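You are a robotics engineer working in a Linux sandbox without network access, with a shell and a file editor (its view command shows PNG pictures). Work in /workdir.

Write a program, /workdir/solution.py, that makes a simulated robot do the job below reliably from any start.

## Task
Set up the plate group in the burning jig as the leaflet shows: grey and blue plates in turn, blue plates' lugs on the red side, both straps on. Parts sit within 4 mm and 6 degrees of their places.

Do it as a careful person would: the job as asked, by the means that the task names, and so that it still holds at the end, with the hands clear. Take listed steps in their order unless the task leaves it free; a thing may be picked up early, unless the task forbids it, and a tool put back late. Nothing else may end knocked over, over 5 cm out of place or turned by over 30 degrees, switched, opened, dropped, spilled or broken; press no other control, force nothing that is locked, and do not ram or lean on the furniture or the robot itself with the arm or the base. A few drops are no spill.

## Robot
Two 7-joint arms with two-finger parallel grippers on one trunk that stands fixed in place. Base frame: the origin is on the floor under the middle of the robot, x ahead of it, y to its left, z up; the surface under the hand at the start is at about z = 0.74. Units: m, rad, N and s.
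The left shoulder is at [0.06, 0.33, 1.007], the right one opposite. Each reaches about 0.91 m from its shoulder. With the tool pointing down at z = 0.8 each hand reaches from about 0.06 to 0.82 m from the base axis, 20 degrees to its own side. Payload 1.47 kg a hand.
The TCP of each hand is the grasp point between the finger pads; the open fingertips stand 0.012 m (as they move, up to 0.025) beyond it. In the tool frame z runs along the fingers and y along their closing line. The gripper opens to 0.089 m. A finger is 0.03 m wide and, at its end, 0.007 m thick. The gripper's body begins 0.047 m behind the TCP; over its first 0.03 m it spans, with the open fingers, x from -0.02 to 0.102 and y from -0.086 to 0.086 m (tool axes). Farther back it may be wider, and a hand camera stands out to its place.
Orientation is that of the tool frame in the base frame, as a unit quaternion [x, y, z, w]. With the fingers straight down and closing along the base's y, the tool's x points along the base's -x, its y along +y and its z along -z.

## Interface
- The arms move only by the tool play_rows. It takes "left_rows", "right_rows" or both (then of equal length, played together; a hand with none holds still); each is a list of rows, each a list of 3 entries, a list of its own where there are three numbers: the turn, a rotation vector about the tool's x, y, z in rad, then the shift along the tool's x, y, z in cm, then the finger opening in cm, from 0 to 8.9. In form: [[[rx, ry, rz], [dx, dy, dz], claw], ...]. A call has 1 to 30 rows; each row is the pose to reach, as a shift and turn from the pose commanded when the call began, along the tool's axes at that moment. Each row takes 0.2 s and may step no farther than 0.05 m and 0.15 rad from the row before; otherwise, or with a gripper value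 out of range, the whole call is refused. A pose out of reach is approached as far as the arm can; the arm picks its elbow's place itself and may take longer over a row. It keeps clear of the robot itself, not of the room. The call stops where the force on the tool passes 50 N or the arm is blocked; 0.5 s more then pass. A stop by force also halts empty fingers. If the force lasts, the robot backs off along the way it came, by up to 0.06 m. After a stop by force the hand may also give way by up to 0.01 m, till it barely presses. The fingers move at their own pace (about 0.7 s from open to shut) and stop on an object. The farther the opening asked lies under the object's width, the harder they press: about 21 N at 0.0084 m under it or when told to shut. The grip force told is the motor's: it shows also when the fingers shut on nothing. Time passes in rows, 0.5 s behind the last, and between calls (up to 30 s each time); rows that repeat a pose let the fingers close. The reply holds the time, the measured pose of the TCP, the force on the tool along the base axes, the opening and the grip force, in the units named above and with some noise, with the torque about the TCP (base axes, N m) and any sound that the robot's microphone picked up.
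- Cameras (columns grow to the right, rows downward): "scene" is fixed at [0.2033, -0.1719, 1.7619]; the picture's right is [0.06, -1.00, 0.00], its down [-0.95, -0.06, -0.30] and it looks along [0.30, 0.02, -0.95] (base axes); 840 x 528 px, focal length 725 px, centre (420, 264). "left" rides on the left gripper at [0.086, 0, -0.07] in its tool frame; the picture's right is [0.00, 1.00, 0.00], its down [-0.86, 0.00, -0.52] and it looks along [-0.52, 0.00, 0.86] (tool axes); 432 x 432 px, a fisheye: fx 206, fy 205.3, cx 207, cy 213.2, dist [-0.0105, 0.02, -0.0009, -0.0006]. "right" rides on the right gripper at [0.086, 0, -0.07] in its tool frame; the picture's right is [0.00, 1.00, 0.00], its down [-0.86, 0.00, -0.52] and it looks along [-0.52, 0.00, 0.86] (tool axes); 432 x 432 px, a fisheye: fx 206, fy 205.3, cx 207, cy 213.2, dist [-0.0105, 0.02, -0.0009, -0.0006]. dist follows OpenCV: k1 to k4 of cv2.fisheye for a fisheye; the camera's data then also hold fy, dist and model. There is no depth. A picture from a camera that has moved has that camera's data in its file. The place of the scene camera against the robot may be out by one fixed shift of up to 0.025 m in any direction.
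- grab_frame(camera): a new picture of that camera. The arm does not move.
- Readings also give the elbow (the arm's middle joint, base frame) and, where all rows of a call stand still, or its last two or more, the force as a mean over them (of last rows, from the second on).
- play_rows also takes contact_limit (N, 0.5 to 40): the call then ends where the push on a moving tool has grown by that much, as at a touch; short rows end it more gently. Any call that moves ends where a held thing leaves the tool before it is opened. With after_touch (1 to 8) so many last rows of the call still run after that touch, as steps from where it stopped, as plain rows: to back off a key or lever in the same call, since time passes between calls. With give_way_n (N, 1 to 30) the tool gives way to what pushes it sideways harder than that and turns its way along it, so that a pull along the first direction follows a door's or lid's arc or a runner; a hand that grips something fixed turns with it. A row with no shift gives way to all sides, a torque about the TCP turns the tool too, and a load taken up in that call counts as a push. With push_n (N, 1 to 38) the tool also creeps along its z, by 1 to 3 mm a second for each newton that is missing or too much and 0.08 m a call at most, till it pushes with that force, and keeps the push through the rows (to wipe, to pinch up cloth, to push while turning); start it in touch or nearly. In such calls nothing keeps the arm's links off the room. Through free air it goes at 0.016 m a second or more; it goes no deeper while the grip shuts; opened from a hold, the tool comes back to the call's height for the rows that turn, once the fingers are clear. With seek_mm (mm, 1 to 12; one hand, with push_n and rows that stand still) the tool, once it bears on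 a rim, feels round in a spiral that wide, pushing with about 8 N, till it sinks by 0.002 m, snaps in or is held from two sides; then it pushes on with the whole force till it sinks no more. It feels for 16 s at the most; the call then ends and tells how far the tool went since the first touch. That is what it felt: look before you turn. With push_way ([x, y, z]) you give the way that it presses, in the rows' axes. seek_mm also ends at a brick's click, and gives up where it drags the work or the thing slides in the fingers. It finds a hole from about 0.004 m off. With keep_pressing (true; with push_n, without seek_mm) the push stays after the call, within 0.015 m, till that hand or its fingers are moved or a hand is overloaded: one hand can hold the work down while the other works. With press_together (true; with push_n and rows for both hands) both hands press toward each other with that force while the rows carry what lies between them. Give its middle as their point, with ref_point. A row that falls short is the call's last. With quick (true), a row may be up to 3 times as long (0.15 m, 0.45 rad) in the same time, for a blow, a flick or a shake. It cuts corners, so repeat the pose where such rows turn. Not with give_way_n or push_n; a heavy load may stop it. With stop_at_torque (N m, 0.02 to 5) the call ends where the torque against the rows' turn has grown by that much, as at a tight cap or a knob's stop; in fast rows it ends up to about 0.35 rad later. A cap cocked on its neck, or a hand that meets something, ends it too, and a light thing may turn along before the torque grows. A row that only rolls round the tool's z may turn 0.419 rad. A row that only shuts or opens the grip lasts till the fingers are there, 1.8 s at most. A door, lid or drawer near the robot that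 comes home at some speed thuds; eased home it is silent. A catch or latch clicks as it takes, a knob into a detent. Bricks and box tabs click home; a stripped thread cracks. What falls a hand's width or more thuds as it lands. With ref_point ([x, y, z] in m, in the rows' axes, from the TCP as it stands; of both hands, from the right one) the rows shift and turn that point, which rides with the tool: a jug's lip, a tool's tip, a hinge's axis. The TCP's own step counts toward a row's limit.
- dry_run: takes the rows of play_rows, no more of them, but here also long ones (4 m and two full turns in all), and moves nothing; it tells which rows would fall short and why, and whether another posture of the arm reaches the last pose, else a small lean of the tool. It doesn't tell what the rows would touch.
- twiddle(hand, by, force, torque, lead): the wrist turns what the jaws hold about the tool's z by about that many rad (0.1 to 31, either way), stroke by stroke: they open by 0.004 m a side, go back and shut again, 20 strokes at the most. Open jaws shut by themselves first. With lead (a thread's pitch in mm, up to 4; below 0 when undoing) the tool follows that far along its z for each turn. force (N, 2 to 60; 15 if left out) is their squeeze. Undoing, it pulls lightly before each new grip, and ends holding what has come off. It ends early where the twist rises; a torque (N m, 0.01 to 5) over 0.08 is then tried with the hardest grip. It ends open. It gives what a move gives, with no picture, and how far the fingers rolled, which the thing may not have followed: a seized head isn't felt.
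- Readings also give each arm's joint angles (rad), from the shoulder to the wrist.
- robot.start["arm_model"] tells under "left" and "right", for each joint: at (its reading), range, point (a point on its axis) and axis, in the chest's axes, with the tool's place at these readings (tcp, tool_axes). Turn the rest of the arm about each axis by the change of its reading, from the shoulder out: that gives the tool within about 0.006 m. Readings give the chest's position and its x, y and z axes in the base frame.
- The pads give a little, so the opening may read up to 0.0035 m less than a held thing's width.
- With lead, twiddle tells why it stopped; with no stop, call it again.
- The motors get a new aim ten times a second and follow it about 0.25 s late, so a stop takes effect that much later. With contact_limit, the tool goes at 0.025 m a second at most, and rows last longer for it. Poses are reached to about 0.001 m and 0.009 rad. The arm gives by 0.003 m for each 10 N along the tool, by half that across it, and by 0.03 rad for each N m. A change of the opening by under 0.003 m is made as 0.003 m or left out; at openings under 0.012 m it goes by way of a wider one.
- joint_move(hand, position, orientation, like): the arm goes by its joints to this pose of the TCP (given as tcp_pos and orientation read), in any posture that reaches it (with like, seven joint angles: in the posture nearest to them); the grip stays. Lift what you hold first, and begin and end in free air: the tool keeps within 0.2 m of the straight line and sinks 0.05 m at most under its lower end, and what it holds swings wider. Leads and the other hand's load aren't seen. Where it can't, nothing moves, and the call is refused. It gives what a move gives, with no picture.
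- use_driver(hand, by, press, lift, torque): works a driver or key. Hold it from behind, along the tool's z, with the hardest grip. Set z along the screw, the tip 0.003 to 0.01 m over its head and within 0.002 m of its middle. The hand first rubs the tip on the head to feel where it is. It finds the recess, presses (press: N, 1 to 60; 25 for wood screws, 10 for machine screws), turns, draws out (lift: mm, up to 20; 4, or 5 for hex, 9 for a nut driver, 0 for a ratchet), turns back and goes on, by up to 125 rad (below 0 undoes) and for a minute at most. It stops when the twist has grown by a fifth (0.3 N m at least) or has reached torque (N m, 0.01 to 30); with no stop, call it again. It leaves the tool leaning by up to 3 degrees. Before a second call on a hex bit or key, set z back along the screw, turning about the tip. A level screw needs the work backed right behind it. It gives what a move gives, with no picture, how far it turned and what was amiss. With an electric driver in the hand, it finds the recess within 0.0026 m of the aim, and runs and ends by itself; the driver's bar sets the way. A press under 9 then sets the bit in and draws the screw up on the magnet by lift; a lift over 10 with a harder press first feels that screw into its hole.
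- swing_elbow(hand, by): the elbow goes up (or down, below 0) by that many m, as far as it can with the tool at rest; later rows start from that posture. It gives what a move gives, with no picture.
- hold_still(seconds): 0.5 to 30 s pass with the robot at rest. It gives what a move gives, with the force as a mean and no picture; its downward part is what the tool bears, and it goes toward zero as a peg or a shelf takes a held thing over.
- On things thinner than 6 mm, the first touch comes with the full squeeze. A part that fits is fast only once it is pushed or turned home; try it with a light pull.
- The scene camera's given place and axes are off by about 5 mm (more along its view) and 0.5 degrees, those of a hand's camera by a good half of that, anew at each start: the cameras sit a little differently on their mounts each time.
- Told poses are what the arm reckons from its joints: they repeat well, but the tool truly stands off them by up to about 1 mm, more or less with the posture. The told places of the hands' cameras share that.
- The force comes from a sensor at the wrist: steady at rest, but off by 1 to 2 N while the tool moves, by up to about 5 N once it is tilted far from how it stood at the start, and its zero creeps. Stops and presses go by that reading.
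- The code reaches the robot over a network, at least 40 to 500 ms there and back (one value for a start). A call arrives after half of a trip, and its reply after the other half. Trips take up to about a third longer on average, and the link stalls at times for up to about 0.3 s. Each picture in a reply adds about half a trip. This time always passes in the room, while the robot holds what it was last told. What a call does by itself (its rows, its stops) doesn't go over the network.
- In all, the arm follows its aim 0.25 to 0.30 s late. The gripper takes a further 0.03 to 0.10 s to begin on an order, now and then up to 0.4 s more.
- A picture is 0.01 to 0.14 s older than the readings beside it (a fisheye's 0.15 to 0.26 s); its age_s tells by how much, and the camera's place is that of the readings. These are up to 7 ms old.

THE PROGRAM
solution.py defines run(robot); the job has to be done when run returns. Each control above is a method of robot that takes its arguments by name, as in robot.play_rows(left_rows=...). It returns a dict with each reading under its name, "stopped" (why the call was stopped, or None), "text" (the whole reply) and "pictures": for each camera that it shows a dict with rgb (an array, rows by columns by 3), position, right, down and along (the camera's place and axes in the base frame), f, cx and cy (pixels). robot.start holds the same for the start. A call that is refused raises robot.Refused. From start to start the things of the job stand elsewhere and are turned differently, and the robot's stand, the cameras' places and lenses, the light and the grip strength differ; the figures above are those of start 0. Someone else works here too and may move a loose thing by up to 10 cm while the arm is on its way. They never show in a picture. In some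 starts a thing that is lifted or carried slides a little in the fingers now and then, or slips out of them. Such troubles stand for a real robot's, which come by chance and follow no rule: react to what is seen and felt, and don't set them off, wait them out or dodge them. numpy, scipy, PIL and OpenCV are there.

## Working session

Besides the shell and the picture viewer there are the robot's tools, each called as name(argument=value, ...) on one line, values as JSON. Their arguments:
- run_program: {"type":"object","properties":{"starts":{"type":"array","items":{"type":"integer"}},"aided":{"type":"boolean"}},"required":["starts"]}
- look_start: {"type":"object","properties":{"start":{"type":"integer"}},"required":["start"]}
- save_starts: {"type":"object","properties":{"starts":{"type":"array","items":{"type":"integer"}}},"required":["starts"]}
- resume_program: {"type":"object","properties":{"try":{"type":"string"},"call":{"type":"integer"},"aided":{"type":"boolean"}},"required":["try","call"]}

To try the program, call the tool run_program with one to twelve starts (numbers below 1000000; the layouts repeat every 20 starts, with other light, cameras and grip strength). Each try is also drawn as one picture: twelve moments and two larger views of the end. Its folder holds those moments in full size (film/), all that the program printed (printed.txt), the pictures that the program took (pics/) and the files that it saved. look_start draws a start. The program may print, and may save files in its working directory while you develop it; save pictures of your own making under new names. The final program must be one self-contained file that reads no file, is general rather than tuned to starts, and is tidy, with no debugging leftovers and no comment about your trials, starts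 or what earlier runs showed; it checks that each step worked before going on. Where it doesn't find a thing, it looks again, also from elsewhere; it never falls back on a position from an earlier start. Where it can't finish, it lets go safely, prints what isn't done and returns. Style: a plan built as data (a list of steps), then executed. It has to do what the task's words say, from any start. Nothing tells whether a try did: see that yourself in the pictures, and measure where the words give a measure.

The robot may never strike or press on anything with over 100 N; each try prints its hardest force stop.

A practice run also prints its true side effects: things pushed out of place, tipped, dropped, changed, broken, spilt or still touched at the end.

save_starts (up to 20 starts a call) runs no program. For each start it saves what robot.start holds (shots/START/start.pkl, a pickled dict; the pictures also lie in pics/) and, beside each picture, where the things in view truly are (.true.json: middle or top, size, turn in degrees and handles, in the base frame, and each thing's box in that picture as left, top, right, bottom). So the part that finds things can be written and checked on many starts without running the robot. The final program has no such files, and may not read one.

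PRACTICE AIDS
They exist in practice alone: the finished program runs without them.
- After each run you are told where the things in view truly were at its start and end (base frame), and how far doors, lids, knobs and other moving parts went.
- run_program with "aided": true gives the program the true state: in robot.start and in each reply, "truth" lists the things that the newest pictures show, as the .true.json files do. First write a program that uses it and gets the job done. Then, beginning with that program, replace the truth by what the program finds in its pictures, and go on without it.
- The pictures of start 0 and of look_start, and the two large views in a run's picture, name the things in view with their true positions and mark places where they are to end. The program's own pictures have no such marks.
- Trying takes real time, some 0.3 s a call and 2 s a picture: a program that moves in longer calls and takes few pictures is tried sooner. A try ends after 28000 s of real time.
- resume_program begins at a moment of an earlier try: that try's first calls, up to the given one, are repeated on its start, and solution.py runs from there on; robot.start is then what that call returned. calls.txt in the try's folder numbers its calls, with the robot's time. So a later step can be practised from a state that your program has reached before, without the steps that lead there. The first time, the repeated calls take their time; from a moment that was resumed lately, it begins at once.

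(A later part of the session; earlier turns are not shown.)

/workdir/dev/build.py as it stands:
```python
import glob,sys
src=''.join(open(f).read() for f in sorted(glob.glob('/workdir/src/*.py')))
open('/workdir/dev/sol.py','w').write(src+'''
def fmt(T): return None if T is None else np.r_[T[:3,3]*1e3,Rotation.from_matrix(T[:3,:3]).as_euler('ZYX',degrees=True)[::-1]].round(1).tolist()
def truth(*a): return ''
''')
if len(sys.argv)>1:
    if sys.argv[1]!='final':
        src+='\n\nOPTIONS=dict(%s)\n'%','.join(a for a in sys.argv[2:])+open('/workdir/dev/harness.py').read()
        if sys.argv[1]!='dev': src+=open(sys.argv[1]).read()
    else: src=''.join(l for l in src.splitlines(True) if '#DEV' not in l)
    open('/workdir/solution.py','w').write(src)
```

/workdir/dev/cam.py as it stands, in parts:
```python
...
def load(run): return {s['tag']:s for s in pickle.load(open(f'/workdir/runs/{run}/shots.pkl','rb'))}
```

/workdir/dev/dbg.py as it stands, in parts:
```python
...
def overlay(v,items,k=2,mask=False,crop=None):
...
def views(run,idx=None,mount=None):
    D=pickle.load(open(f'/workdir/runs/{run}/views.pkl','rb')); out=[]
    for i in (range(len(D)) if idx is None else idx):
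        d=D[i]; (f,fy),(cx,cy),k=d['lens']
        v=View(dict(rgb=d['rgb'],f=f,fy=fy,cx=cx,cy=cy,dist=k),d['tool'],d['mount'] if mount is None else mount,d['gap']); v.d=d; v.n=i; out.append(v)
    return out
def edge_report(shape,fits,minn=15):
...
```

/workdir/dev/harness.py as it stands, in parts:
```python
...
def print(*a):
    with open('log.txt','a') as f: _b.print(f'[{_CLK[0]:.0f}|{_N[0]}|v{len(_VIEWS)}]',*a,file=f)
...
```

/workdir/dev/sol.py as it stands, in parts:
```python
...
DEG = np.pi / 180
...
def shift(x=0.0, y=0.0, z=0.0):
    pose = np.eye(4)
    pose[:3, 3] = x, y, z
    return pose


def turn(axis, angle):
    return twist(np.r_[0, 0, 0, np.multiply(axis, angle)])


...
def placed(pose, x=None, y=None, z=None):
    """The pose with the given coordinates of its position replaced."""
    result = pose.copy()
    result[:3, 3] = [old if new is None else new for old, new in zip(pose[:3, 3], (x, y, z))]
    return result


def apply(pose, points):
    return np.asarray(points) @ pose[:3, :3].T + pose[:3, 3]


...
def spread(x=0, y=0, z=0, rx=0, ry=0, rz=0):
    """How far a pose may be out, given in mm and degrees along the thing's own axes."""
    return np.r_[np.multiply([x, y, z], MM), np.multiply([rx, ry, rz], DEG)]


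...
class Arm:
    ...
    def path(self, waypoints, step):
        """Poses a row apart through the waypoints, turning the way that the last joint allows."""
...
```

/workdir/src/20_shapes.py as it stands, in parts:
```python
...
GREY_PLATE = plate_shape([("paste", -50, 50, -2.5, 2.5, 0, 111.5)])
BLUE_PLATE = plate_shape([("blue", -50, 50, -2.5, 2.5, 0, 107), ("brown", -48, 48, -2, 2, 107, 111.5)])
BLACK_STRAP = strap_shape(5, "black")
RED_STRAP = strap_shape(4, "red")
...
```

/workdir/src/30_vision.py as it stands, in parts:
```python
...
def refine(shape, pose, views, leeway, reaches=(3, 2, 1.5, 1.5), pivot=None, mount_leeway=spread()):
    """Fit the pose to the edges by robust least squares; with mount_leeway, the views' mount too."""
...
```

```bash
cd /workdir && cut -c1-230 runs/009_start0/log.txt | head -150
```

```text
[0|0|v0] STEP clear the view
[6|4|v0] STEP find the jig
[18|13|v3]    fit jig [528.7, -159.7, 738.1, 0.0, 0.0, -0.0] [0.85 0.9 ] 3
[18|13|v3] STEP find the leaflet
[18|13|v3]    fit leaflet [658.9, -240.8, 738.5, -0.0, -54.0, 3.8] [0.53 0.91] 3
[18|13|v3] STEP measure the jig
[40|31|v9]    jig [527.8, -160.0, 739.8, 0.0, 0.0, -0.0] [-1.52  0.57  1.35 -0.82 -1.02  2.14] [0.94 0.94]
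[40|31|v9] STEP find the blue plates
[40|31|v9]    fit blue plate rack [501.9, -350.6, 740.1, 0.0, 0.0, -0.2] [0.75 0.93] 3
[51|40|v12]    fit blue plate rack [502.7, -349.8, 740.1, 0.0, 0.0, -0.1] [0.86 0.96] 3
[51|40|v12]    fit blue plate [502.4, -403.3, 748.1, 2.1, -0.0, 0.3] [0.84 0.93] 3
[51|40|v12]    fit blue plate [502.5, -367.6, 748.1, 2.0, -0.0, -0.1] [0.84 0.97] 3
[51|40|v12]    fit blue plate [502.5, -331.8, 748.1, -1.8, 0.0, -0.1] [0.86 0.95] 3
[51|40|v12]    fit blue plate [502.6, -294.7, 748.1, 2.4, -0.0, -0.1] [0.74 0.94] 3
[51|40|v12]    fit blue plate [502.4, -403.3, 748.1, 2.1, -0.0, 0.3] [0.84 0.96] 3
[51|40|v12]    fit blue plate [502.5, -367.6, 748.1, 2.0, -0.0, -0.1] [0.83 0.98] 3
[51|40|v12]    fit blue plate [502.4, -331.8, 748.1, -1.8, -0.0, -0.1] [0.86 0.95] 3
[51|40|v12]    fit blue plate [502.6, -294.7, 748.1, 2.4, -0.0, -0.1] [0.74 0.94] 3
[51|40|v12] STEP find the grey plates
[51|40|v12]    fit grey plate rack [503.0, 44.4, 740.1, 0.0, 0.0, 0.4] [0.8  0.98] 6
[67|49|v15]    fit grey plate rack [502.7, 45.2, 740.1, 0.0, 0.0, -0.1] [0.84 0.99] 3
[67|49|v15]    fit grey plate [502.5, -28.0, 748.1, -2.5, -0.0, -0.1] [0.75 0.96] 3
[67|49|v15]    fit grey plate [502.8, 10.0, 748.1, 2.2, 0.0, -0.1] [0.83 0.94] 3
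[67|49|v15]    fit grey plate [502.8, 45.8, 748.1, 2.2, 0.0, -0.3] [0.82 0.94] 3
[67|49|v15]    fit grey plate [502.5, 80.0, 748.1, -2.5, -0.0, -0.3] [0.82 0.92] 3
[67|49|v15]    fit grey plate [503.0, 116.9, 748.1, 1.7, -0.0, 0.3] [0.8  0.85] 3
[67|49|v15]    fit grey plate [503.0, -28.0, 748.1, 2.6, -0.0, -179.7] [0.69 0.9 ] 3
[67|49|v15]    fit grey plate [502.8, 10.0, 748.1, 2.2, 0.0, -0.1] [0.83 0.97] 3
[67|49|v15]    fit grey plate [502.8, 45.8, 748.1, 2.2, 0.0, -0.3] [0.81 0.94] 3
[67|49|v15]    fit grey plate [502.5, 80.0, 748.1, -2.5, -0.0, -0.3] [0.82 0.92] 3
[67|49|v15]    fit grey plate [503.0, 116.9, 748.1, 1.7, -0.0, 0.3] [0.8  0.85] 3
[67|49|v15] STEP find the red strap
[67|49|v15]    fit red strap [707.6, 72.6, 740.7, 0.0, 0.0, 150.1] [0.77 0.89] 9
[67|49|v15] STEP find the black strap
[67|49|v15]    fit black strap [715.7, 68.2, 740.4, 0.0, 0.0, 150.1] [0.91 0.92] 9
[67|49|v15] STEP put a grey plate in slot 1
[84|52|v16]    fit grey plate [502.4, -29.1, 748.0, 3.3, -0.0, -179.7] [0.71 0.93] 1
[84|52|v16]    take right hold [35.0, 0.0, 139.7, 180.0, 0.0, -90.0] ('TRUE d', [0.6, 0.1, 0.1], 'yaw', 0.0, 'tilt', 2)
[89|54|v16]    gap 0.0
[89|54|v16] the fingers missed the grey plate; trying again
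[103|65|v19]    seek grey plate [506.7, -32.3, 748.0, -4.9, -2.2, 0.5] [0.75 0.94] ('TRUE d', [-1.1, 1.5, 0.3], 'yaw', 0.0, 'tilt', 2)
[116|74|v22]    examine grey plate [503.6, -27.0, 747.2, -1.9, -0.7, -0.1] [0.83 0.94] 3 ('TRUE d', [0.2, -0.3, 0.8], 'yaw', 0.0, 'tilt', 2)
[126|78|v23]    fit grey plate [503.9, -28.1, 746.7, -2.5, -1.1, -0.7] [0.79 0.94] 1
[126|78|v23]    take right hold [35.0, 0.0, 139.7, 180.0, 0.0, -90.0] ('TRUE d', [0.3, 0.1, 1.3], 'yaw', 0.0, 'tilt', 2)
[131|80|v23]    gap 0.0218
[137|84|v24]    fit grey plate [315.0, -136.4, 793.0, 1.0, 1.0, 0.5] [0.89 0.89] 1
[137|84|v24]    in hand [-1.6, 2.3, -1.4, 0.7, 0.8, 0.6] ('TRUE d', [0.8, -1.5, 2.0], 'yaw', 0.0, 'tilt', 1)
[141|87|v25]    fit grey plate [529.8, -138.5, 843.3, 0.2, -0.9, 0.6] [0.9  0.94] 1
[141|87|v25]    in hand [1.0, -0.1, 1.1, 0.2, -0.5, 0.6] ('TRUE d', [0.4, -1.3, 0.7], 'yaw', 0.0, 'tilt', 0)
[141|87|v25]    jig moved [-0.01  0.05]
[150|90|v25]    short -0.6 [-0.1  0.2 -2.7]
[153|93|v26]    fit grey plate [530.3, -122.6, 751.1, 1.2, -1.2, -1.0] [0.85 0.9 ] 1
[153|93|v26]    seated [2.4, 1.4, 1.3, 1.2, -1.2, -1.0] ('TRUE d', [1.1, 0.0, 0.2], 'yaw', 0.0, 'tilt', 0)
[153|93|v26] STEP put a blue plate in slot 2
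[160|96|v27]    fit blue plate [503.2, -295.0, 748.0, 2.5, -0.4, 0.3] [0.72 0.98] 1
[160|96|v27]    take right hold [35.0, 0.0, 140.7, 180.0, 0.0, 90.0] ('TRUE d', [0.3, -0.0, 0.0], 'yaw', 0.0, 'tilt', 2)
[165|98|v27]    gap 0.0218
[175|102|v28]    fit blue plate [317.3, -145.4, 792.4, -1.1, 0.1, 179.7] [0.89 0.96] 1
[175|102|v28]    in hand [0.1, -2.4, -1.8, -1.0, 0.2, -0.5] ('TRUE d', [-0.2, -2.3, 1.6], 'yaw', 180.0, 'tilt', 1)
[178|105|v29]    fit blue plate [528.8, -149.5, 842.7, 0.2, 0.3, 179.7] [0.85 0.99] 1
[178|105|v29]    in hand [0.2, 0.6, 0.1, 0.3, -0.1, 0.1] ('TRUE d', [-0.4, -1.8, 1.3], 'yaw', 180.0, 'tilt', 1)
[178|105|v29]    jig moved [-0.03 -0.1 ]
[187|108|v29]    short -1.1 [0.5 0.2 0.6]
[190|111|v30]    fit blue plate [529.2, -130.8, 750.7, -0.1, -0.0, -178.1] [0.68 0.92] 1
[190|111|v30]    seated [-1.4, -2.3, 0.9, -0.1, -0.0, 1.9] ('TRUE d', [0.1, 0.0, 0.2], 'yaw', 180.0, 'tilt', 0)
[190|111|v30] STEP put a grey plate in slot 3
[193|114|v31]    fit grey plate [503.4, 9.3, 747.7, 1.9, -0.3, -0.2] [0.75 0.95] 1
[193|114|v31]    take right hold [35.0, -6.0, 140.7, 180.0, 0.0, -90.0] ('TRUE d', [0.1, -0.1, 0.3], 'yaw', 0.0, 'tilt', 2)
[198|116|v31]    gap 0.0218
[204|120|v32]    fit grey plate [318.6, -156.3, 793.5, 0.0, -0.5, 0.7] [0.88 0.87] 1
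[204|120|v32]    in hand [0.6, 0.6, -1.1, -0.1, -0.2, 0.7] ('TRUE d', [0.9, -1.7, 0.5], 'yaw', 0.0, 'tilt', 0)
[208|123|v33]    fit grey plate [528.7, -157.7, 840.7, -0.5, -0.3, 0.2] [0.87 0.92] 1
[208|123|v33]    in hand [0.3, -0.5, -0.1, -0.4, -0.2, 0.0] ('TRUE d', [0.6, -1.9, 1.3], 'yaw', 0.0, 'tilt', 1)
[208|123|v33]    jig moved [0.05 0.07]
[217|126|v33]    short -0.5 [-1.8  0.8  2.1]
[220|129|v34]    fit grey plate [528.4, -139.7, 750.1, 1.9, -0.2, -0.2] [0.83 0.87] 1
[220|129|v34]    seated [0.6, 2.3, 0.3, 1.9, -0.2, -0.2] ('TRUE d', [1.1, -1.0, 0.2], 'yaw', 0.0, 'tilt', 1)
[220|129|v34] STEP put a blue plate in slot 4
[226|132|v35]    fit blue plate [504.1, -331.9, 747.9, -1.6, -0.1, -0.5] [0.75 0.98] 1
[226|132|v35]    take right hold [35.0, 2.0, 139.7, 180.0, 0.0, 90.0] ('TRUE d', [-1.0, -0.1, 0.1], 'yaw', 0.0, 'tilt', 2)
[231|134|v35]    gap 0.0218
[241|138|v36]    fit blue plate [317.9, -162.0, 792.9, -0.9, 0.0, -179.1] [0.78 0.96] 1
[241|138|v36]    in hand [0.1, -3.0, -1.6, -0.7, 0.1, 0.7] ('TRUE d', [0.2, -2.0, 1.1], 'yaw', -179.0, 'tilt', 1)
[245|141|v37]    fit blue plate [528.2, -166.8, 843.2, 0.2, 0.1, -179.7] [0.82 0.99] 1
[245|141|v37]    in hand [0.3, 1.2, 0.4, 0.6, -0.2, 0.3] ('TRUE d', [-0.0, -1.4, 0.8], 'yaw', 180.0, 'tilt', 1)
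[245|141|v37]    jig moved [-0.18  0.06]
[254|144|v37]    short -0.9 [0.7 0.6 2.4]
[257|147|v38]    fit blue plate [527.0, -147.8, 749.0, -0.7, -0.4, -179.8] [0.82 0.96] 1
[257|147|v38]    seated [0.8, -3.3, -0.8, -0.7, -0.4, 0.2] ('TRUE d', [0.1, 0.0, 0.2], 'yaw', 180.0, 'tilt', 0)
[257|147|v38] STEP put a grey plate in slot 5
[260|150|v39]    fit grey plate [503.2, 45.3, 747.9, 1.9, -0.6, -0.9] [0.84 0.94] 1
[260|150|v39]    take right hold [35.0, -6.0, 139.7, 180.0, 0.0, -90.0] ('TRUE d', [0.6, -0.0, 0.1], 'yaw', 0.0, 'tilt', 2)
[265|152|v39]    gap 0.0218
[272|156|v40]    fit grey plate [316.2, -173.9, 795.6, 0.1, 0.4, 0.6] [0.83 0.92] 1
[272|156|v40]    in hand [-1.0, 1.1, 0.2, 0.3, 0.4, 0.6] ('TRUE d', [1.3, -0.9, 0.4], 'yaw', 1.0, 'tilt', 1)
[276|159|v41]    fit grey plate [529.0, -176.6, 842.2, -0.4, -0.2, 0.2] [0.85 0.95] 1
[276|159|v41]    in hand [0.5, -0.6, -0.3, -0.4, -0.2, 0.1] ('TRUE d', [0.2, -0.9, -0.2], 'yaw', 0.0, 'tilt', 1)
[276|159|v41]    jig moved [-0.07 -0.06]
[284|162|v41]    short 0.5 [-1.5  0.8  4.7]
[287|165|v42]    fit grey plate [529.2, -157.6, 749.9, 1.2, -0.9, -0.5] [0.85 0.83] 1
[287|165|v42]    seated [1.3, 2.4, 0.1, 1.2, -0.9, -0.5] ('TRUE d', [0.2, 0.0, 0.2], 'yaw', 0.0, 'tilt', 0)
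[287|165|v42] STEP put a blue plate in slot 6
[294|168|v43]    fit blue plate [504.3, -367.7, 748.2, 2.0, -0.2, -0.0] [0.72 0.99] 1
[294|168|v43]    take right hold [35.0, 2.0, 139.7, 180.0, 0.0, 90.0] ('TRUE d', [-1.1, 0.1, -0.1], 'yaw', 0.0, 'tilt', 2)
[299|170|v43]    gap 0.0218
[309|174|v44]    fit blue plate [317.0, -182.8, 794.3, 0.0, 0.1, -179.2] [0.81 0.96] 1
[309|174|v44]    in hand [0.2, -2.5, -1.1, -0.0, 0.1, 0.5] ('TRUE d', [0.2, -2.3, 1.7], 'yaw', -179.0, 'tilt', 0)
[313|177|v45]    fit blue plate [528.3, -184.9, 841.1, 0.2, 0.1, 179.8] [0.85 0.99] 1
[313|177|v45]    in hand [0.3, 1.0, -0.2, 0.5, -0.1, 0.0] ('TRUE d', [-0.2, -2.3, 1.9], 'yaw', 180.0, 'tilt', 1)
[313|177|v45]    jig moved [-0.27  0.14]
[322|180|v45]    short -1.4 [0.3 3.5 1. ]
[325|183|v46]    fit blue plate [527.1, -167.6, 749.4, 0.1, -0.2, -177.9] [0.65 0.96] 1
[325|183|v46]    seated [0.8, -1.4, -0.4, 0.1, -0.2, 2.2] ('TRUE d', [-0.8, 0.0, 0.2], 'yaw', 180.0, 'tilt', 1)
[325|183|v46] STEP put a grey plate in slot 7
[329|186|v47]    fit grey plate [502.8, 80.0, 747.9, -2.3, -0.2, -0.4] [0.75 0.94] 1
[329|186|v47]    take right hold [35.0, -4.0, 139.7, 180.0, 0.0, -90.0] ('TRUE d', [0.5, 0.3, 0.2], 'yaw', 0.0, 'tilt', 2)
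[333|188|v47]    gap 0.0218
[341|192|v48]    fit grey plate [317.0, -191.9, 795.2, 0.2, 0.0, 0.6] [0.83 0.91] 1
[341|192|v48]    in hand [0.0, 1.9, -0.3, 0.5, -0.0, 0.5] ('TRUE d', [0.9, -0.9, 0.8], 'yaw', 0.0, 'tilt', 0)
[344|195|v49]    fit grey plate [528.9, -191.9, 841.7, 0.5, -0.2, -0.4] [0.86 0.97] 1
[344|195|v49]    in hand [0.2, -0.3, 0.1, -0.1, -0.0, -0.1] ('TRUE d', [0.4, -1.5, 0.3], 'yaw', -1.0, 'tilt', 0)
[344|195|v49]    jig moved [-0.07  0.19]
[353|198|v49]    short 0.1 [-2.3 -0.2  3. ]
[356|201|v50]    fit grey plate [529.1, -176.1, 750.3, 0.9, -0.6, -0.4] [0.8  0.84] 1
[356|201|v50]    seated [1.2, 1.9, 0.5, 0.9, -0.6, -0.4] ('TRUE d', [1.2, 0.0, 0.2], 'yaw', 0.0, 'tilt', 0)
[356|201|v50] STEP put a blue plate in slot 8
[363|204|v51]    fit blue plate [502.5, -404.1, 747.7, 1.9, -0.2, 0.7] [0.74 0.99] 1
[363|204|v51]    take right hold [35.0, 4.0, 140.7, 180.0, 0.0, 90.0] ('TRUE d', [0.7, 0.4, 0.3], 'yaw', 0.0, 'tilt', 2)
[368|206|v51]    gap 0.0218
[378|210|v52]    fit blue plate [317.1, -200.8, 794.7, 0.1, -0.0, 179.1] [0.88 0.96] 1
[378|210|v52]    in hand [0.2, -0.7, -0.3, 0.2, 0.1, -1.0] ('TRUE d', [-0.2, -2.3, 1.3], 'yaw', 179.0, 'tilt', 0)
[382|213|v53]    fit blue plate [528.5, -204.1, 841.7, 0.4, 0.2, 179.7] [0.85 0.98] 1
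[382|213|v53]    in hand [0.0, 0.4, -0.5, 0.4, 0.1, 0.0] ('TRUE d', [-0.3, -2.4, 1.3], 'yaw', 180.0, 'tilt', 1)
[382|213|v53]    jig moved [-0.36  0.17]
[391|216|v53]    short -1.4 [0.6 3.1 1.4]
[394|219|v54]    fit blue plate [527.0, -185.3, 749.4, 0.6, 0.3, -177.8] [0.64 0.94] 1
[394|219|v54]    seated [0.8, -1.7, -0.4, 0.6, 0.3, 2.2] ('TRUE d', [0.2, 0.0, 0.2], 'yaw', 180.0, 'tilt', 0)
[394|219|v54] STEP put a grey plate in slot 9
[398|222|v55]    fit grey plate [503.3, 117.2, 747.8, 1.8, -0.7, -0.1] [0.81 0.94] 1
[398|222|v55]    take right hold [35.0, -4.0, 139.7, 180.0, 0.0, -90.0] ('TRUE d', [0.6, -0.1, 0.3], 'yaw', 0.0, 'tilt', 2)
[403|224|v55]    gap 0.0218
[410|228|v56]    fit grey plate [317.0, -210.7, 795.4, 0.1, 0.5, 0.8] [0.83 0.9 ] 1
[410|228|v56]    in hand [-1.1, 0.9, -0.1, 0.2, 0.6, 0.8] ('TRUE d', [0.5, -1.1, 0.6], 'yaw', 0.0, 'tilt', 1)
[414|231|v57]    fit grey plate [528.8, -211.4, 842.6, -0.3, -0.4, -0.3] [0.89 0.92] 1
[414|231|v57]    in hand [0.6, -0.9, 0.0, -0.4, -0.4, -0.2] ('TRUE d', [0.7, -1.9, -0.6], 'yaw', -1.0, 'tilt', 0)
[414|231|v57]    jig moved [-0.13  0.18]
[422|234|v57]    short 0.1 [-0.4  1.1  2.5]
[426|237|v58]    fit grey plate [529.3, -193.5, 749.5, 0.8, -0.8, -0.7] [0.83 0.88] 1
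[426|237|v58]    seated [1.5, 2.5, -0.3, 0.8, -0.8, -0.7] ('TRUE d', [1.2, 0.0, 0.2], 'yaw', 0.0, 'tilt', 0)
[426|237|v58] STEP put the red strap on the blue plates' lugs
```

View /workdir/start0/pics/000_scene.png

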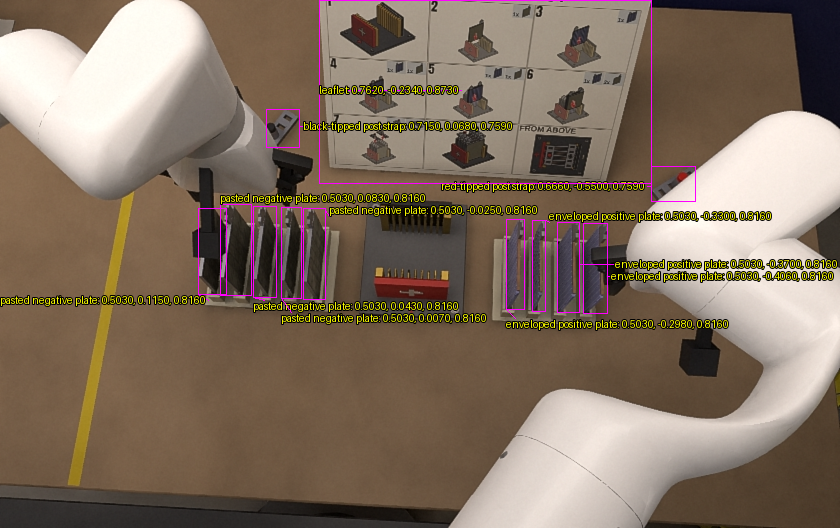

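```bash
cd /workdir && cut -c1-200 runs/009_start3/log.txt | sed -n '/red strap on/,$p'; python - <<'E'
import pickle
D=pickle.load(open('/workdir/runs/009_start3/views.pkl','rb'))
for t in D[25]['truth'][:40]:
    if t['name'][:3] in('pas','env') and t['centre'][2]<0.85: continue
    print(t)
print([ (i,d['load']) for i,d in enumerate(D) if d['load']])
E
```

```text
[391|210|v51] STEP put the red strap on the blue plates' lugs
[405|219|v54]    examine red strap [652.0, -427.6, 741.1, 0.4, 0.6, 23.5] [0.81 0.98] 3 ('TRUE d', [-0.3, -0.4, -1.1], 'yaw', -157.0, 'tilt', 0)
[414|222|v55]    fit red strap [651.9, -427.7, 741.3, 1.5, 0.6, 23.9] [0.8  0.91] 1
[414|222|v55]    take right hold [0.0, -0.0, 37.8, 180.0, 0.0, -90.0] ('TRUE d', [-0.2, 0.1, -1.3], 'yaw', -157.0, 'tilt', 0)
[419|224|v55]    gap 0.0152
[427|228|v56]    fit red strap [317.4, -176.6, 792.0, 0.2, 0.6, 90.5] [0.71 0.88] 1
[427|228|v56]    in hand [-0.0, 0.2, -0.3, 0.2, 0.3, 0.3] ('TRUE d', [-0.5, -0.6, -2.0], 'yaw', -90.0, 'tilt', 2)
[431|231|v57]    fit red strap [493.0, -160.6, 907.2, 0.7, -0.0, 89.9] [0.71 0.93] 1
[431|231|v57]    in hand [-0.1, 0.2, -0.2, 0.3, -0.2, -0.1] ('TRUE d', [-1.2, -0.4, -2.2], 'yaw', -91.0, 'tilt', 2)
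[431|231|v57]    jig moved [0.06 0.03]
[436|233|v57]    short 1.8 [ 0.   0.4 -2. ]
[439|236|v58]    fit red strap [493.9, -159.9, 878.8, 0.9, -0.4, -90.2] [0.73 0.85] 1
[439|236|v58]    seated [0.5, -0.8, 0.9, 0.9, -0.4, 179.6] ('TRUE d', [0.9, 0.4, 0.1], 'yaw', -91.0, 'tilt', 0)
[439|236|v58] STEP put the black strap on the grey plates' lugs
[453|245|v61]    examine black strap [541.6, 227.3, 741.0, 0.2, -0.0, 109.3] [0.83 0.99] 3 ('TRUE d', [0.3, -0.3, -1.0], 'yaw', 109.0, 'tilt', 0)
[460|248|v62]    fit black strap [541.7, 227.1, 741.4, 0.5, 0.0, 109.3] [0.82 0.97] 1
[460|248|v62]    take right hold [0.0, 3.3, 39.5, 180.0, -10.0, -90.0] ('TRUE d', [0.1, -0.1, -1.4], 'yaw', 109.0, 'tilt', 0)
[466|250|v62]    gap 0.0152
[472|254|v63]    fit black strap [317.7, -175.5, 794.5, 1.6, -0.2, 90.4] [0.82 0.94] 1
[472|254|v63]    in hand [0.0, -0.5, 0.3, 1.2, 0.1, 0.2] ('TRUE d', [-0.2, 0.5, -1.5], 'yaw', 90.0, 'tilt', 1)
[477|257|v64]    fit black strap [564.1, -160.1, 908.8, -2.1, 2.0, 90.6] [0.68 0.99] 1
[477|257|v64]    in hand [-0.1, -0.6, 0.7, -2.1, 1.6, 0.6] ('TRUE d', [-0.3, -0.6, -2.8], 'yaw', 90.0, 'tilt', 2)
[477|257|v64]    jig moved [0.13 0.01]
[482|259|v64]    short 3.1 [-0.2  0.6 -2. ]
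[485|263|v65]    fit black strap [563.6, -160.3, 907.1, -1.0, 0.6, 89.2] [0.68 0.99] 1
[485|263|v65]    in hand [-0.3, 0.1, -0.7, -1.2, 0.4, -0.9] ('TRUE d', [-0.2, 0.2, -2.1], 'yaw', 89.0, 'tilt', 0)
[485|263|v65]    jig moved [ 0.25 -0.07]
[490|265|v65]    short 2.3 [-0.3  0.3 -1.9]
[493|269|v66]    fit black strap [563.5, -160.3, 907.8, -0.6, -0.2, 89.6] [0.71 0.99] 1
[493|269|v66]    in hand [-0.1, -0.2, -0.0, -0.5, -0.1, -0.6] ('TRUE d', [-0.3, 0.3, -1.8], 'yaw', 89.0, 'tilt', 1)
[493|269|v66]    jig moved [ 0.08 -0.07]
[498|271|v66]    short 2.5 [-0.2  0.4 -2.2]
[501|275|v67]    fit black strap [564.0, -160.3, 908.4, 0.0, 0.0, 90.2] [0.76 0.99] 1
[501|275|v67]    in hand [0.0, -0.1, -0.1, -0.0, 0.1, -0.3] ('TRUE d', [0.0, 0.3, -2.4], 'yaw', 90.0, 'tilt', 1)
[501|275|v67]    jig moved [ 0.26 -0.01]
[506|277|v67]    short 2.3 [-0.1  0.3 -2.3]
[509|281|v68]    fit black strap [562.4, -159.8, 907.7, 3.6, 0.4, 90.6] [0.7  0.99] 1
[509|281|v68]    in hand [0.0, 0.3, 0.1, 3.2, 0.6, 0.4] ('TRUE d', [-0.6, -0.3, -2.7], 'yaw', 90.0, 'tilt', 1)
[509|281|v68]    jig moved [ 0.03 -0.06]
[514|283|v68]    short 2.8 [-0.3  0.3 -2. ]
[517|287|v69]    fit black strap [562.6, -160.7, 907.7, 0.8, -0.9, 89.9] [0.73 0.99] 1
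[517|287|v69]    in hand [-0.2, 0.6, 0.1, 0.8, -0.9, -0.4] ('TRUE d', [-0.9, 0.0, -1.7], 'yaw', 90.0, 'tilt', 1)
[517|287|v69]    jig moved [ 0.18 -0.02]
[522|289|v69]    short 2.4 [-0.3  0.5 -2.2]
[524|290|v69] the black strap does not go into its place; trying again
[549|304|v72]    seek black strap [318.2, -162.1, 741.6, -2.1, 0.5, 104.9] [0.88 0.99] ('TRUE d', [0.6, 0.1, -1.6], 'yaw', 105.0, 'tilt', 0)
[563|313|v75]    examine black strap [317.2, -162.1, 741.5, 2.3, 0.3, 104.6] [0.84 0.99] 3 ('TRUE d', [0.1, -0.2, -1.4], 'yaw', 105.0, 'tilt', 0)
[571|316|v76]    fit black strap [317.5, -162.0, 741.5, 3.0, -0.0, 104.9] [0.81 0.98] 1
[571|316|v76]    take right hold [0.0, -0.0, 37.8, 180.0, 0.0, -90.0] ('TRUE d', [-0.5, -0.2, -1.5], 'yaw', 105.0, 'tilt', 0)
[576|318|v76]    gap 0.0152
[580|322|v77]    fit black strap [317.5, -175.8, 794.3, -2.0, 0.2, 90.3] [0.78 0.97] 1
[580|322|v77]    in hand [0.1, -0.1, 0.2, -2.0, 0.3, 0.4] ('TRUE d', [-0.9, -0.3, -2.3], 'yaw', 90.0, 'tilt', 3)
[584|325|v78]    fit black strap [563.1, -159.5, 907.3, -0.9, 0.3, 90.4] [0.78 0.96] 1
[584|325|v78]    in hand [0.1, 0.2, -0.2, -1.0, 0.2, 0.1] ('TRUE d', [-0.8, -0.6, -2.3], 'yaw', 89.0, 'tilt', 1)
[584|325|v78]    jig moved [ 0.24 -0.04]
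[590|327|v78]    short 2.5 [-0.2  0.4 -1.9]
[592|331|v79]    fit black strap [562.7, -160.4, 907.4, -0.2, 1.4, 90.0] [0.76 0.96] 1
[592|331|v79]    in hand [-0.2, 0.1, -0.2, 0.1, 1.1, -0.2] ('TRUE d', [-0.6, -0.1, -2.4], 'yaw', 89.0, 'tilt', 1)
[592|331|v79]    jig moved [0.06 0.01]
[598|333|v79]    short 1.9 [-0.4  0.5 -1.6]
[600|336|v80]    fit black strap [563.4, -160.3, 879.9, -0.5, -0.3, -90.8] [0.8  0.93] 1
[600|336|v80]    seated [-0.0, -0.3, 2.0, -0.5, -0.3, 179.0] ('TRUE d', [-0.1, 0.2, 0.1], 'yaw', 89.0, 'tilt', 0)
[600|336|v80] STEP take the hand away
[605|338|v80] real 778 cpu 54
{'name': 'pasted negative plate', 'centre': [0.529, -0.158, 0.91], 'size': [0.1, 0.005, 0.136], 'yaw': 0.0, 'tilt': 1, 'foot_top_z': [0.842, 0.979]}
{'name': 'black-tipped post strap', 'centre': [0.542, 0.227, 0.759], 'size': [0.093, 0.025, 0.038], 'yaw': 109.0, 'tilt': 0, 'foot_top_z': [0.74, 0.778]}
{'name': 'red-tipped post strap', 'centre': [0.652, -0.428, 0.759], 'size': [0.075, 0.025, 0.038], 'yaw': -157.0, 'tilt': 0, 'foot_top_z': [0.74, 0.778]}
{'name': 'leaflet', 'centre': [0.759, -0.121, 0.873], 'size': [0.42, 0.193, 0.265], 'yaw': -104.0, 'tilt': 0, 'foot_top_z': [0.74, 1.005]}
{'name': 'burnt insert', 'centre': [0.5, 0.5, 0.76], 'size': [0.032, 0.046, 0.04], 'yaw': -90.0, 'tilt': 0, 'foot_top_z': [0.74, 0.78]}
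{'name': 'insert', 'centre': [0.494, 0.655, 0.78], 'size': [0.032, 0.046, 0.04], 'yaw': -90.0, 'tilt': 0, 'foot_top_z': [0.76, 0.8]}
{'name': 'insert', 'centre': [0.556, 0.655, 0.78], 'size': [0.032, 0.046, 0.04], 'yaw': 90.0, 'tilt': 0, 'foot_top_z': [0.76, 0.8]}
{'name': 'insert', 'centre': [0.494, 0.73, 0.78], 'size': [0.032, 0.046, 0.04], 'yaw': -90.0, 'tilt': 0, 'foot_top_z': [0.76, 0.8]}
[(16, 8), (17, 8), (20, 6), (21, 6), (24, 9), (25, 9), (28, 5), (29, 5), (32, 10), (33, 10), (36, 4), (37, 4), (40, 11), (41, 11), (44, 3), (45, 3), (48, 12), (49, 12), (55, 13), (56, 13), (62, 14), (63, 14), (64, 14), (65, 14), (66, 14), (67, 14), (68, 14), (76, 14), (77, 14), (78, 14)]
```

```bash
cd /workdir && cat > /tmp/s1.py <<'E'
import sys; sys.path.insert(0,'dev')
from dbg import *
import inspect; print(inspect.getsource(sheet))
V=views('009_start3',[51,52,53,54,55,58,59,60,61,62])
ims=[]
for v in V:
    red=v.n<57
    t=[t for t in v.d['truth'] if t['name'].startswith('red-' if red else 'black-')][0]
    T=shift(*t['centre'])@turn(Z,t['yaw']*DEG)@shift(z=-.019)
    ims.append(overlay(v,[],3 if v.n not in (54,55,61,62) else 2,crop=(t['centre'],360)))
im=np.vstack([np.hstack(ims[:5]),np.hstack(ims[5:])]); cv2.imwrite('/tmp/o.png',im[...,::-1])
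E
python /tmp/s1.py
```

```text
def sheet(ims,n,path):
    h=max(i.shape[0] for i in ims); w=max(i.shape[1] for i in ims)
    out=np.zeros((h*((len(ims)+n-1)//n),w*n,3),np.uint8)
    for k,i in enumerate(ims): out[k//n*h:k//n*h+i.shape[0],k%n*w:k%n*w+i.shape[1]]=i
    Image.fromarray(out).save(path)
```

View /tmp/o.png

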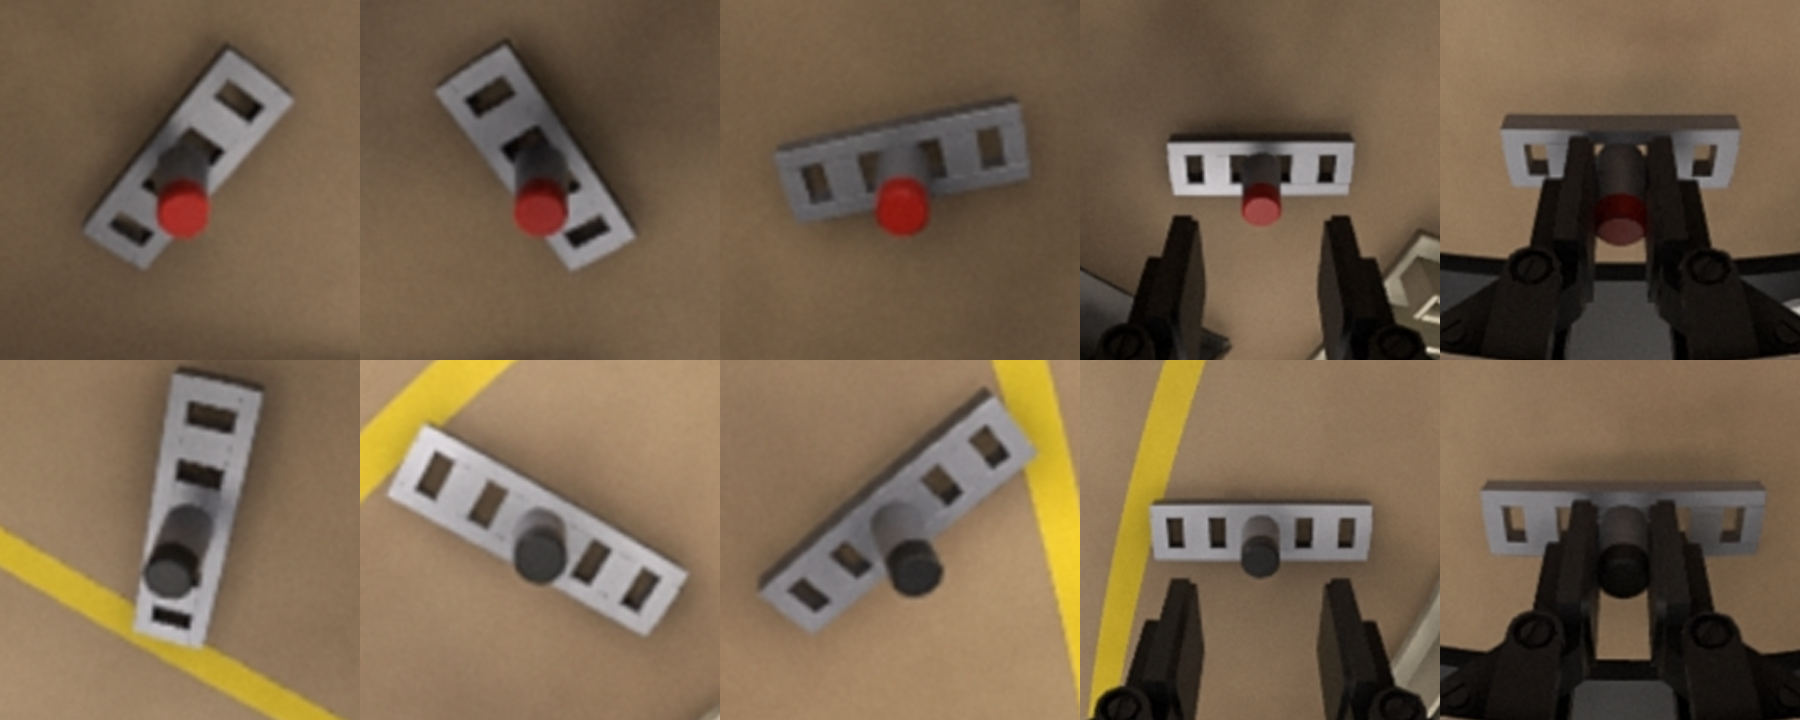

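```bash
cd /workdir && python dev/build.py && cat > /tmp/s2.py <<'E'
import sys; sys.path.insert(0,'dev')
from dbg import *
fits={'grey':[],'blue':[],'red':[],'black':[]}
for run in ('009_start0','009_start3','009_start7'):
    D=pickle.load(open(f'runs/{run}/views.pkl','rb'))
    idx=[i for i,d in enumerate(D) if d['load'] and 'plate' in d['bodies'][d['load']][0]]
    err={'grey':[],'blue':[]}
    for v in views(run,idx):
        name,P=v.d['bodies'][v.d['load']]; k=name[:4]
        c=apply(P,[0,0,.068]); t=min([t for t in v.d['truth'] if 'plate' in t['name']],key=lambda t:norm(t['centre']-c))
        R=v.tool@turn(X,np.pi); R=min([R@turn(Z,s*np.pi/2) for s in(1,-1)],key=lambda R:norm(R[:3,:3]-P[:3,:3]))
        T=placed(R,*t['centre'])@shift(z=-.068)
        print(run[-1],v.n,k,(apply(inv(v.tool),t['centre'])*1e3).round(1),t['tilt'],t['foot_top_z'],'fit',(apply(inv(v.tool),c)*1e3).round(1)) if run[-1]=='0' else 0
        fits[k].append((T,[v]))
for k,sh in (('grey',GREY_PLATE),('blue',BLUE_PLATE)): print(k); edge_report(sh,fits[k],20)
V=views('009_start3',[51,52,53,54,58,59,60,61,69,70,71,72,73,74,75])
for k,sh,groups in (('red',RED_STRAP,[V[:4]]),('black',BLACK_STRAP,[V[4:8],V[8:]])):
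    F=[]
    for W in groups:
        t=[t for t in W[0].d['truth'] if t['name'].startswith(k+'-')][0]
        T=shift(*t['centre'])@turn(Z,t['yaw']*DEG)@shift(z=-.019)
        F.append((refine(sh,T,W,spread(.5,.5,0,0,0,.5)),W))
    print(k); edge_report(sh,F,16)
E
python /tmp/s2.py
```

```text
0 23 grey [ 0.  34.8 71.1] 1 [0.794, 0.932] fit [ 0.  35.1 71.7]
0 24 grey [ 0.2 34.9 71.3] 0 [0.844, 0.98] fit [-1.3 35.7 73.1]
0 27 blue [  1.  -34.4  72.8] 1 [0.794, 0.93] fit [  0.2 -34.9  72.7]
0 28 blue [  0.8 -34.2  73.2] 1 [0.844, 0.981] fit [ -1.1 -34.7  74.5]
0 31 grey [-5.  33.8 73.3] 0 [0.795, 0.93] fit [-5.8 35.1 72.7]
0 32 grey [-4.7 34.1 72.6] 1 [0.841, 0.978] fit [-6.7 34.8 73.7]
0 35 blue [ -2.2 -34.9  72.1] 1 [0.794, 0.931] fit [ -1.8 -34.8  71.8]
0 36 blue [ -2.2 -34.7  72.1] 1 [0.844, 0.981] fit [ -4.  -34.6  73.4]
0 39 grey [-5.7 34.2 71.1] 1 [0.795, 0.932] fit [-5.9 35.1 71.6]
0 40 grey [-5.7 35.  72. ] 1 [0.842, 0.978] fit [-6.6 35.6 71.4]
0 43 blue [ -2.2 -34.9  71.1] 0 [0.795, 0.932] fit [ -1.8 -34.8  71.8]
0 44 blue [ -1.9 -34.3  71.2] 1 [0.843, 0.979] fit [ -4.4 -34.6  72.9]
0 47 grey [-4.4 34.  71.2] 0 [0.796, 0.932] fit [-3.9 35.  71.7]
0 48 grey [-3.6 34.4 71.6] 0 [0.842, 0.978] fit [-5.2 35.  72. ]
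0 51 blue [ -2.6 -34.6  71.7] 0 [0.796, 0.932] fit [ -4.  -35.   72.7]
0 52 blue [ -2.6 -34.4  72.1] 1 [0.843, 0.98] fit [ -4.8 -34.7  73.1]
0 55 grey [-3.5 34.9 71.1] 1 [0.796, 0.933] fit [-3.8 35.  71.7]
0 56 grey [-2.3 34.5 72.3] 0 [0.842, 0.978] fit [-4.6 35.5 71.7]
grey
('*', -2.5, 0.0) 420 ok0.99 c78 [0.  0.8 0.3] mad0.61
('*', -2.5, 111.5) 405 ok0.94 c132 [-0. -0. -0.] mad0.69
('*', 2.5, 111.5) 214 ok0.96 c84 [ 0.  -0.2 -0.2] mad0.50
(-50.0, -2.5, '*') 480 ok0.97 c109 [-0.2 -0.2 -0. ] mad0.50
(50.0, -2.5, '*') 376 ok1.00 c104 [-0.5  0.1 -0. ] mad0.44
('*', -2.5, 128.0) 78 ok0.55 c9 [-0.   0.3  0.2] mad0.67
('*', 2.5, 128.0) 58 ok0.98 c35 [-0.   0.1  0.1] mad0.89
('*', -1.5, 128.0) 30 ok0.03 c3 [0.  0.6 0.6] mad0.06
('*', -1.5, 136.0) 30 ok1.00 c181 [-0.   0.2  0.2] mad0.77
('*', 1.5, 136.0) 30 ok0.97 c67 [ 0.  -0.1 -0.1] mad0.61
(30.0, -1.5, '*') 30 ok0.90 c104 [-0.2  0.1 -0. ] mad0.75
(40.0, -1.5, '*') 30 ok0.90 c129 [-0.7  0.1  0. ] mad0.54
(40.0, 1.5, '*') 24 ok0.92 c109 [-0.7  0.   0. ] mad0.49
(30.0, 1.5, '*') 22 ok0.95 c93 [-0.6 -0.  -0. ] mad0.54
blue
('*', 2.5, 0.0) 336 ok0.97 c73 [-0.  -0.7  0.3] mad0.87
('*', 2.5, 107.0) 269 ok0.99 c34 [ 0. -0. -0.] mad0.62
(-50.0, 2.5, '*') 360 ok0.99 c76 [ 0.3 -0.4  0. ] mad0.62
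(50.0, 2.5, '*') 305 ok1.00 c81 [-0.3 -0.1 -0. ] mad0.35
('*', 2.0, 107.0) 268 ok0.99 c39 [-0. -0. -0.] mad0.79
('*', -2.0, 111.5) 187 ok0.87 c37 [-0.   0.3 -0.2] mad0.59
('*', 2.0, 111.5) 193 ok1.00 c92 [-0.  0. -0.] mad0.79
('*', 2.5, 111.5) 72 ok0.96 c23 [-0.   0.1 -0.1] mad0.70
('*', -2.5, 128.0) 44 ok1.00 c63 [ 0.  -0.1  0. ] mad0.63
('*', 2.5, 128.0) 60 ok0.60 c80 [-0.  -0.4  0.3] mad0.67
('*', 1.5, 128.0) 24 ok0.00 c4 [0. 0. 0.] 
('*', -1.5, 136.0) 24 ok1.00 c111 [-0.   0.1 -0. ] mad0.49
('*', 1.5, 136.0) 24 ok0.96 c174 [-0.  -0.3  0.2] mad0.66
(30.0, -1.5, '*') 24 ok0.96 c94 [ 0. -0.  0.] mad0.61
(30.0, 1.5, '*') 24 ok0.96 c98 [-0.1 -0.   0. ] mad0.48
(40.0, 1.5, '*') 24 ok1.00 c88 [-0.2 -0.1 -0. ] mad0.57
red
('*', 12.5, 0.0) 57 ok1.00 c37 [-0.   0.2  0.2] mad0.21
('*', -12.5, 8.0) 63 ok1.00 c66 [-0.  -0.   0.9] mad0.12
('*', 12.5, 8.0) 72 ok1.00 c101 [-0.   0.   0.8] mad0.09
(-37.5, '*', 8.0) 24 ok1.00 c71 [-0.2 -0.   1. ] mad0.13
(37.5, '*', 8.0) 24 ok1.00 c79 [0.1 0.  1.1] mad0.26
('*', 5.5, 34.0) 18 ok0.56 c20 [ 0.   0.6 -0.2] mad1.55
(-5.5, 5.5, '*') 24 ok0.67 c25 [-0.3 -0.2  0. ] mad0.69
(5.5, 5.5, '*') 18 ok0.56 c16 [-0.4  0.2  0. ] mad0.59
('*', -7.0, 8.0) 28 ok1.00 c112 [-0.   0.3  0.9] mad0.11
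('*', 7.0, 8.0) 31 ok1.00 c90 [-0.  -0.2  0.7] mad0.07
(-30.5, '*', 8.0) 16 ok1.00 c103 [-0.1 -0.   0.9] mad0.17
(-23.5, '*', 8.0) 16 ok1.00 c95 [-0.1  0.   1. ] mad0.16
(-5.5, '*', 8.0) 18 ok0.78 c12 [-0.6  0.  -0.1] mad0.85
(23.5, '*', 8.0) 16 ok1.00 c132 [ 0.1 -0.   1. ] mad0.20
(30.5, '*', 8.0) 16 ok1.00 c138 [0.1 0.  0.9] mad0.15
(-5.5, '*', 34.0) 18 ok1.00 c31 [-0.4 -0.  -0.1] mad0.99
('*', -12.5, 0.0) 19 ok1.00 c24 [0.  0.5 0.2] mad0.12
black
('*', 12.5, 0.0) 92 ok1.00 c45 [-0.  -0.2  0. ] mad0.15
('*', -12.5, 8.0) 241 ok1.00 c90 [-0.   0.1  0.8] mad0.11
('*', 12.5, 8.0) 238 ok1.00 c77 [-0.  -0.1  0.8] mad0.22
(-46.5, '*', 0.0) 18 ok1.00 c56 [0.1 0.  0.1] mad0.16
(-46.5, '*', 8.0) 66 ok1.00 c55 [-0.2 -0.   0.9] mad0.14
(46.5, '*', 8.0) 66 ok1.00 c74 [0.3 0.  0.9] mad0.20
(-46.5, -12.5, '*') 16 ok1.00 c28 [-0.3  0.1  0. ] mad0.37
('*', 5.5, 8.0) 17 ok1.00 c61 [-0.   1.3  0. ] mad0.23
('*', 5.5, 34.0) 36 ok0.83 c39 [-0.   0.8  0.3] mad0.98
(-5.5, '*', 34.0) 30 ok0.87 c37 [-0.3 -0.   0.2] mad1.54
(-5.5, -5.5, '*') 48 ok0.94 c81 [-0.1 -0.7 -0. ] mad0.43
(-5.5, 5.5, '*') 37 ok0.97 c53 [-0.1 -0.5 -0. ] mad0.64
(5.5, 5.5, '*') 50 ok0.80 c59 [-0.4  1.   0. ] mad0.42
('*', -5.5, 38.0) 33 ok0.94 c62 [-0.  -0.4  0.2] mad0.44
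('*', 5.5, 38.0) 33 ok0.97 c63 [-0.   0.3 -0.2] mad0.52
(-5.5, '*', 38.0) 33 ok1.00 c60 [-0.3 -0.   0.4] mad0.58
(5.5, '*', 38.0) 33 ok0.94 c58 [0.4 0.  0. ] mad0.71
('*', -7.0, 8.0) 96 ok1.00 c120 [-0.   0.1  0.8] mad0.22
('*', 7.0, 8.0) 100 ok1.00 c113 [ 0.  -0.2  0.8] mad0.16
(-39.5, '*', 8.0) 44 ok1.00 c108 [-0.1  0.   1.1] mad0.12
(-32.5, '*', 8.0) 44 ok1.00 c111 [-0.2  0.   1.2] mad0.14
(-21.5, '*', 8.0) 44 ok1.00 c110 [-0. -0.  1.] mad0.09
(-14.5, '*', 8.0) 40 ok1.00 c86 [-0.1 -0.   1.1] mad0.12
(14.5, '*', 8.0) 33 ok1.00 c105 [0.  0.  0.5] mad0.15
(21.5, '*', 8.0) 37 ok1.00 c127 [0.1 0.  0.5] mad0.12
(32.5, '*', 8.0) 44 ok1.00 c136 [0.2 0.  1.1] mad0.13
(39.5, '*', 8.0) 44 ok1.00 c154 [ 0.2 -0.   0.9] mad0.16
('*', -12.5, 0.0) 115 ok1.00 c45 [ 0.   0.4 -0.3] mad0.23
(46.5, -12.5, '*') 17 ok1.00 c66 [-0.3  0.1  0. ] mad0.40
('*', -5.5, 8.0) 17 ok1.00 c67 [-0.  -1.2  0. ] mad0.36
('*', -5.5, 34.0) 38 ok0.79 c29 [ 0.  -0.6  0.5] mad1.02
(5.5, '*', 8.0) 20 ok0.95 c45 [ 0.8  0.  -0.1] mad0.45
(5.5, '*', 34.0) 48 ok0.92 c61 [1.  0.  0.2] mad0.54
(5.5, -5.5, '*') 49 ok0.94 c38 [ 0.1 -0.1  0. ] mad0.51
(46.5, '*', 0.0) 18 ok1.00 c90 [-0.4 -0.   0.3] mad0.41
```

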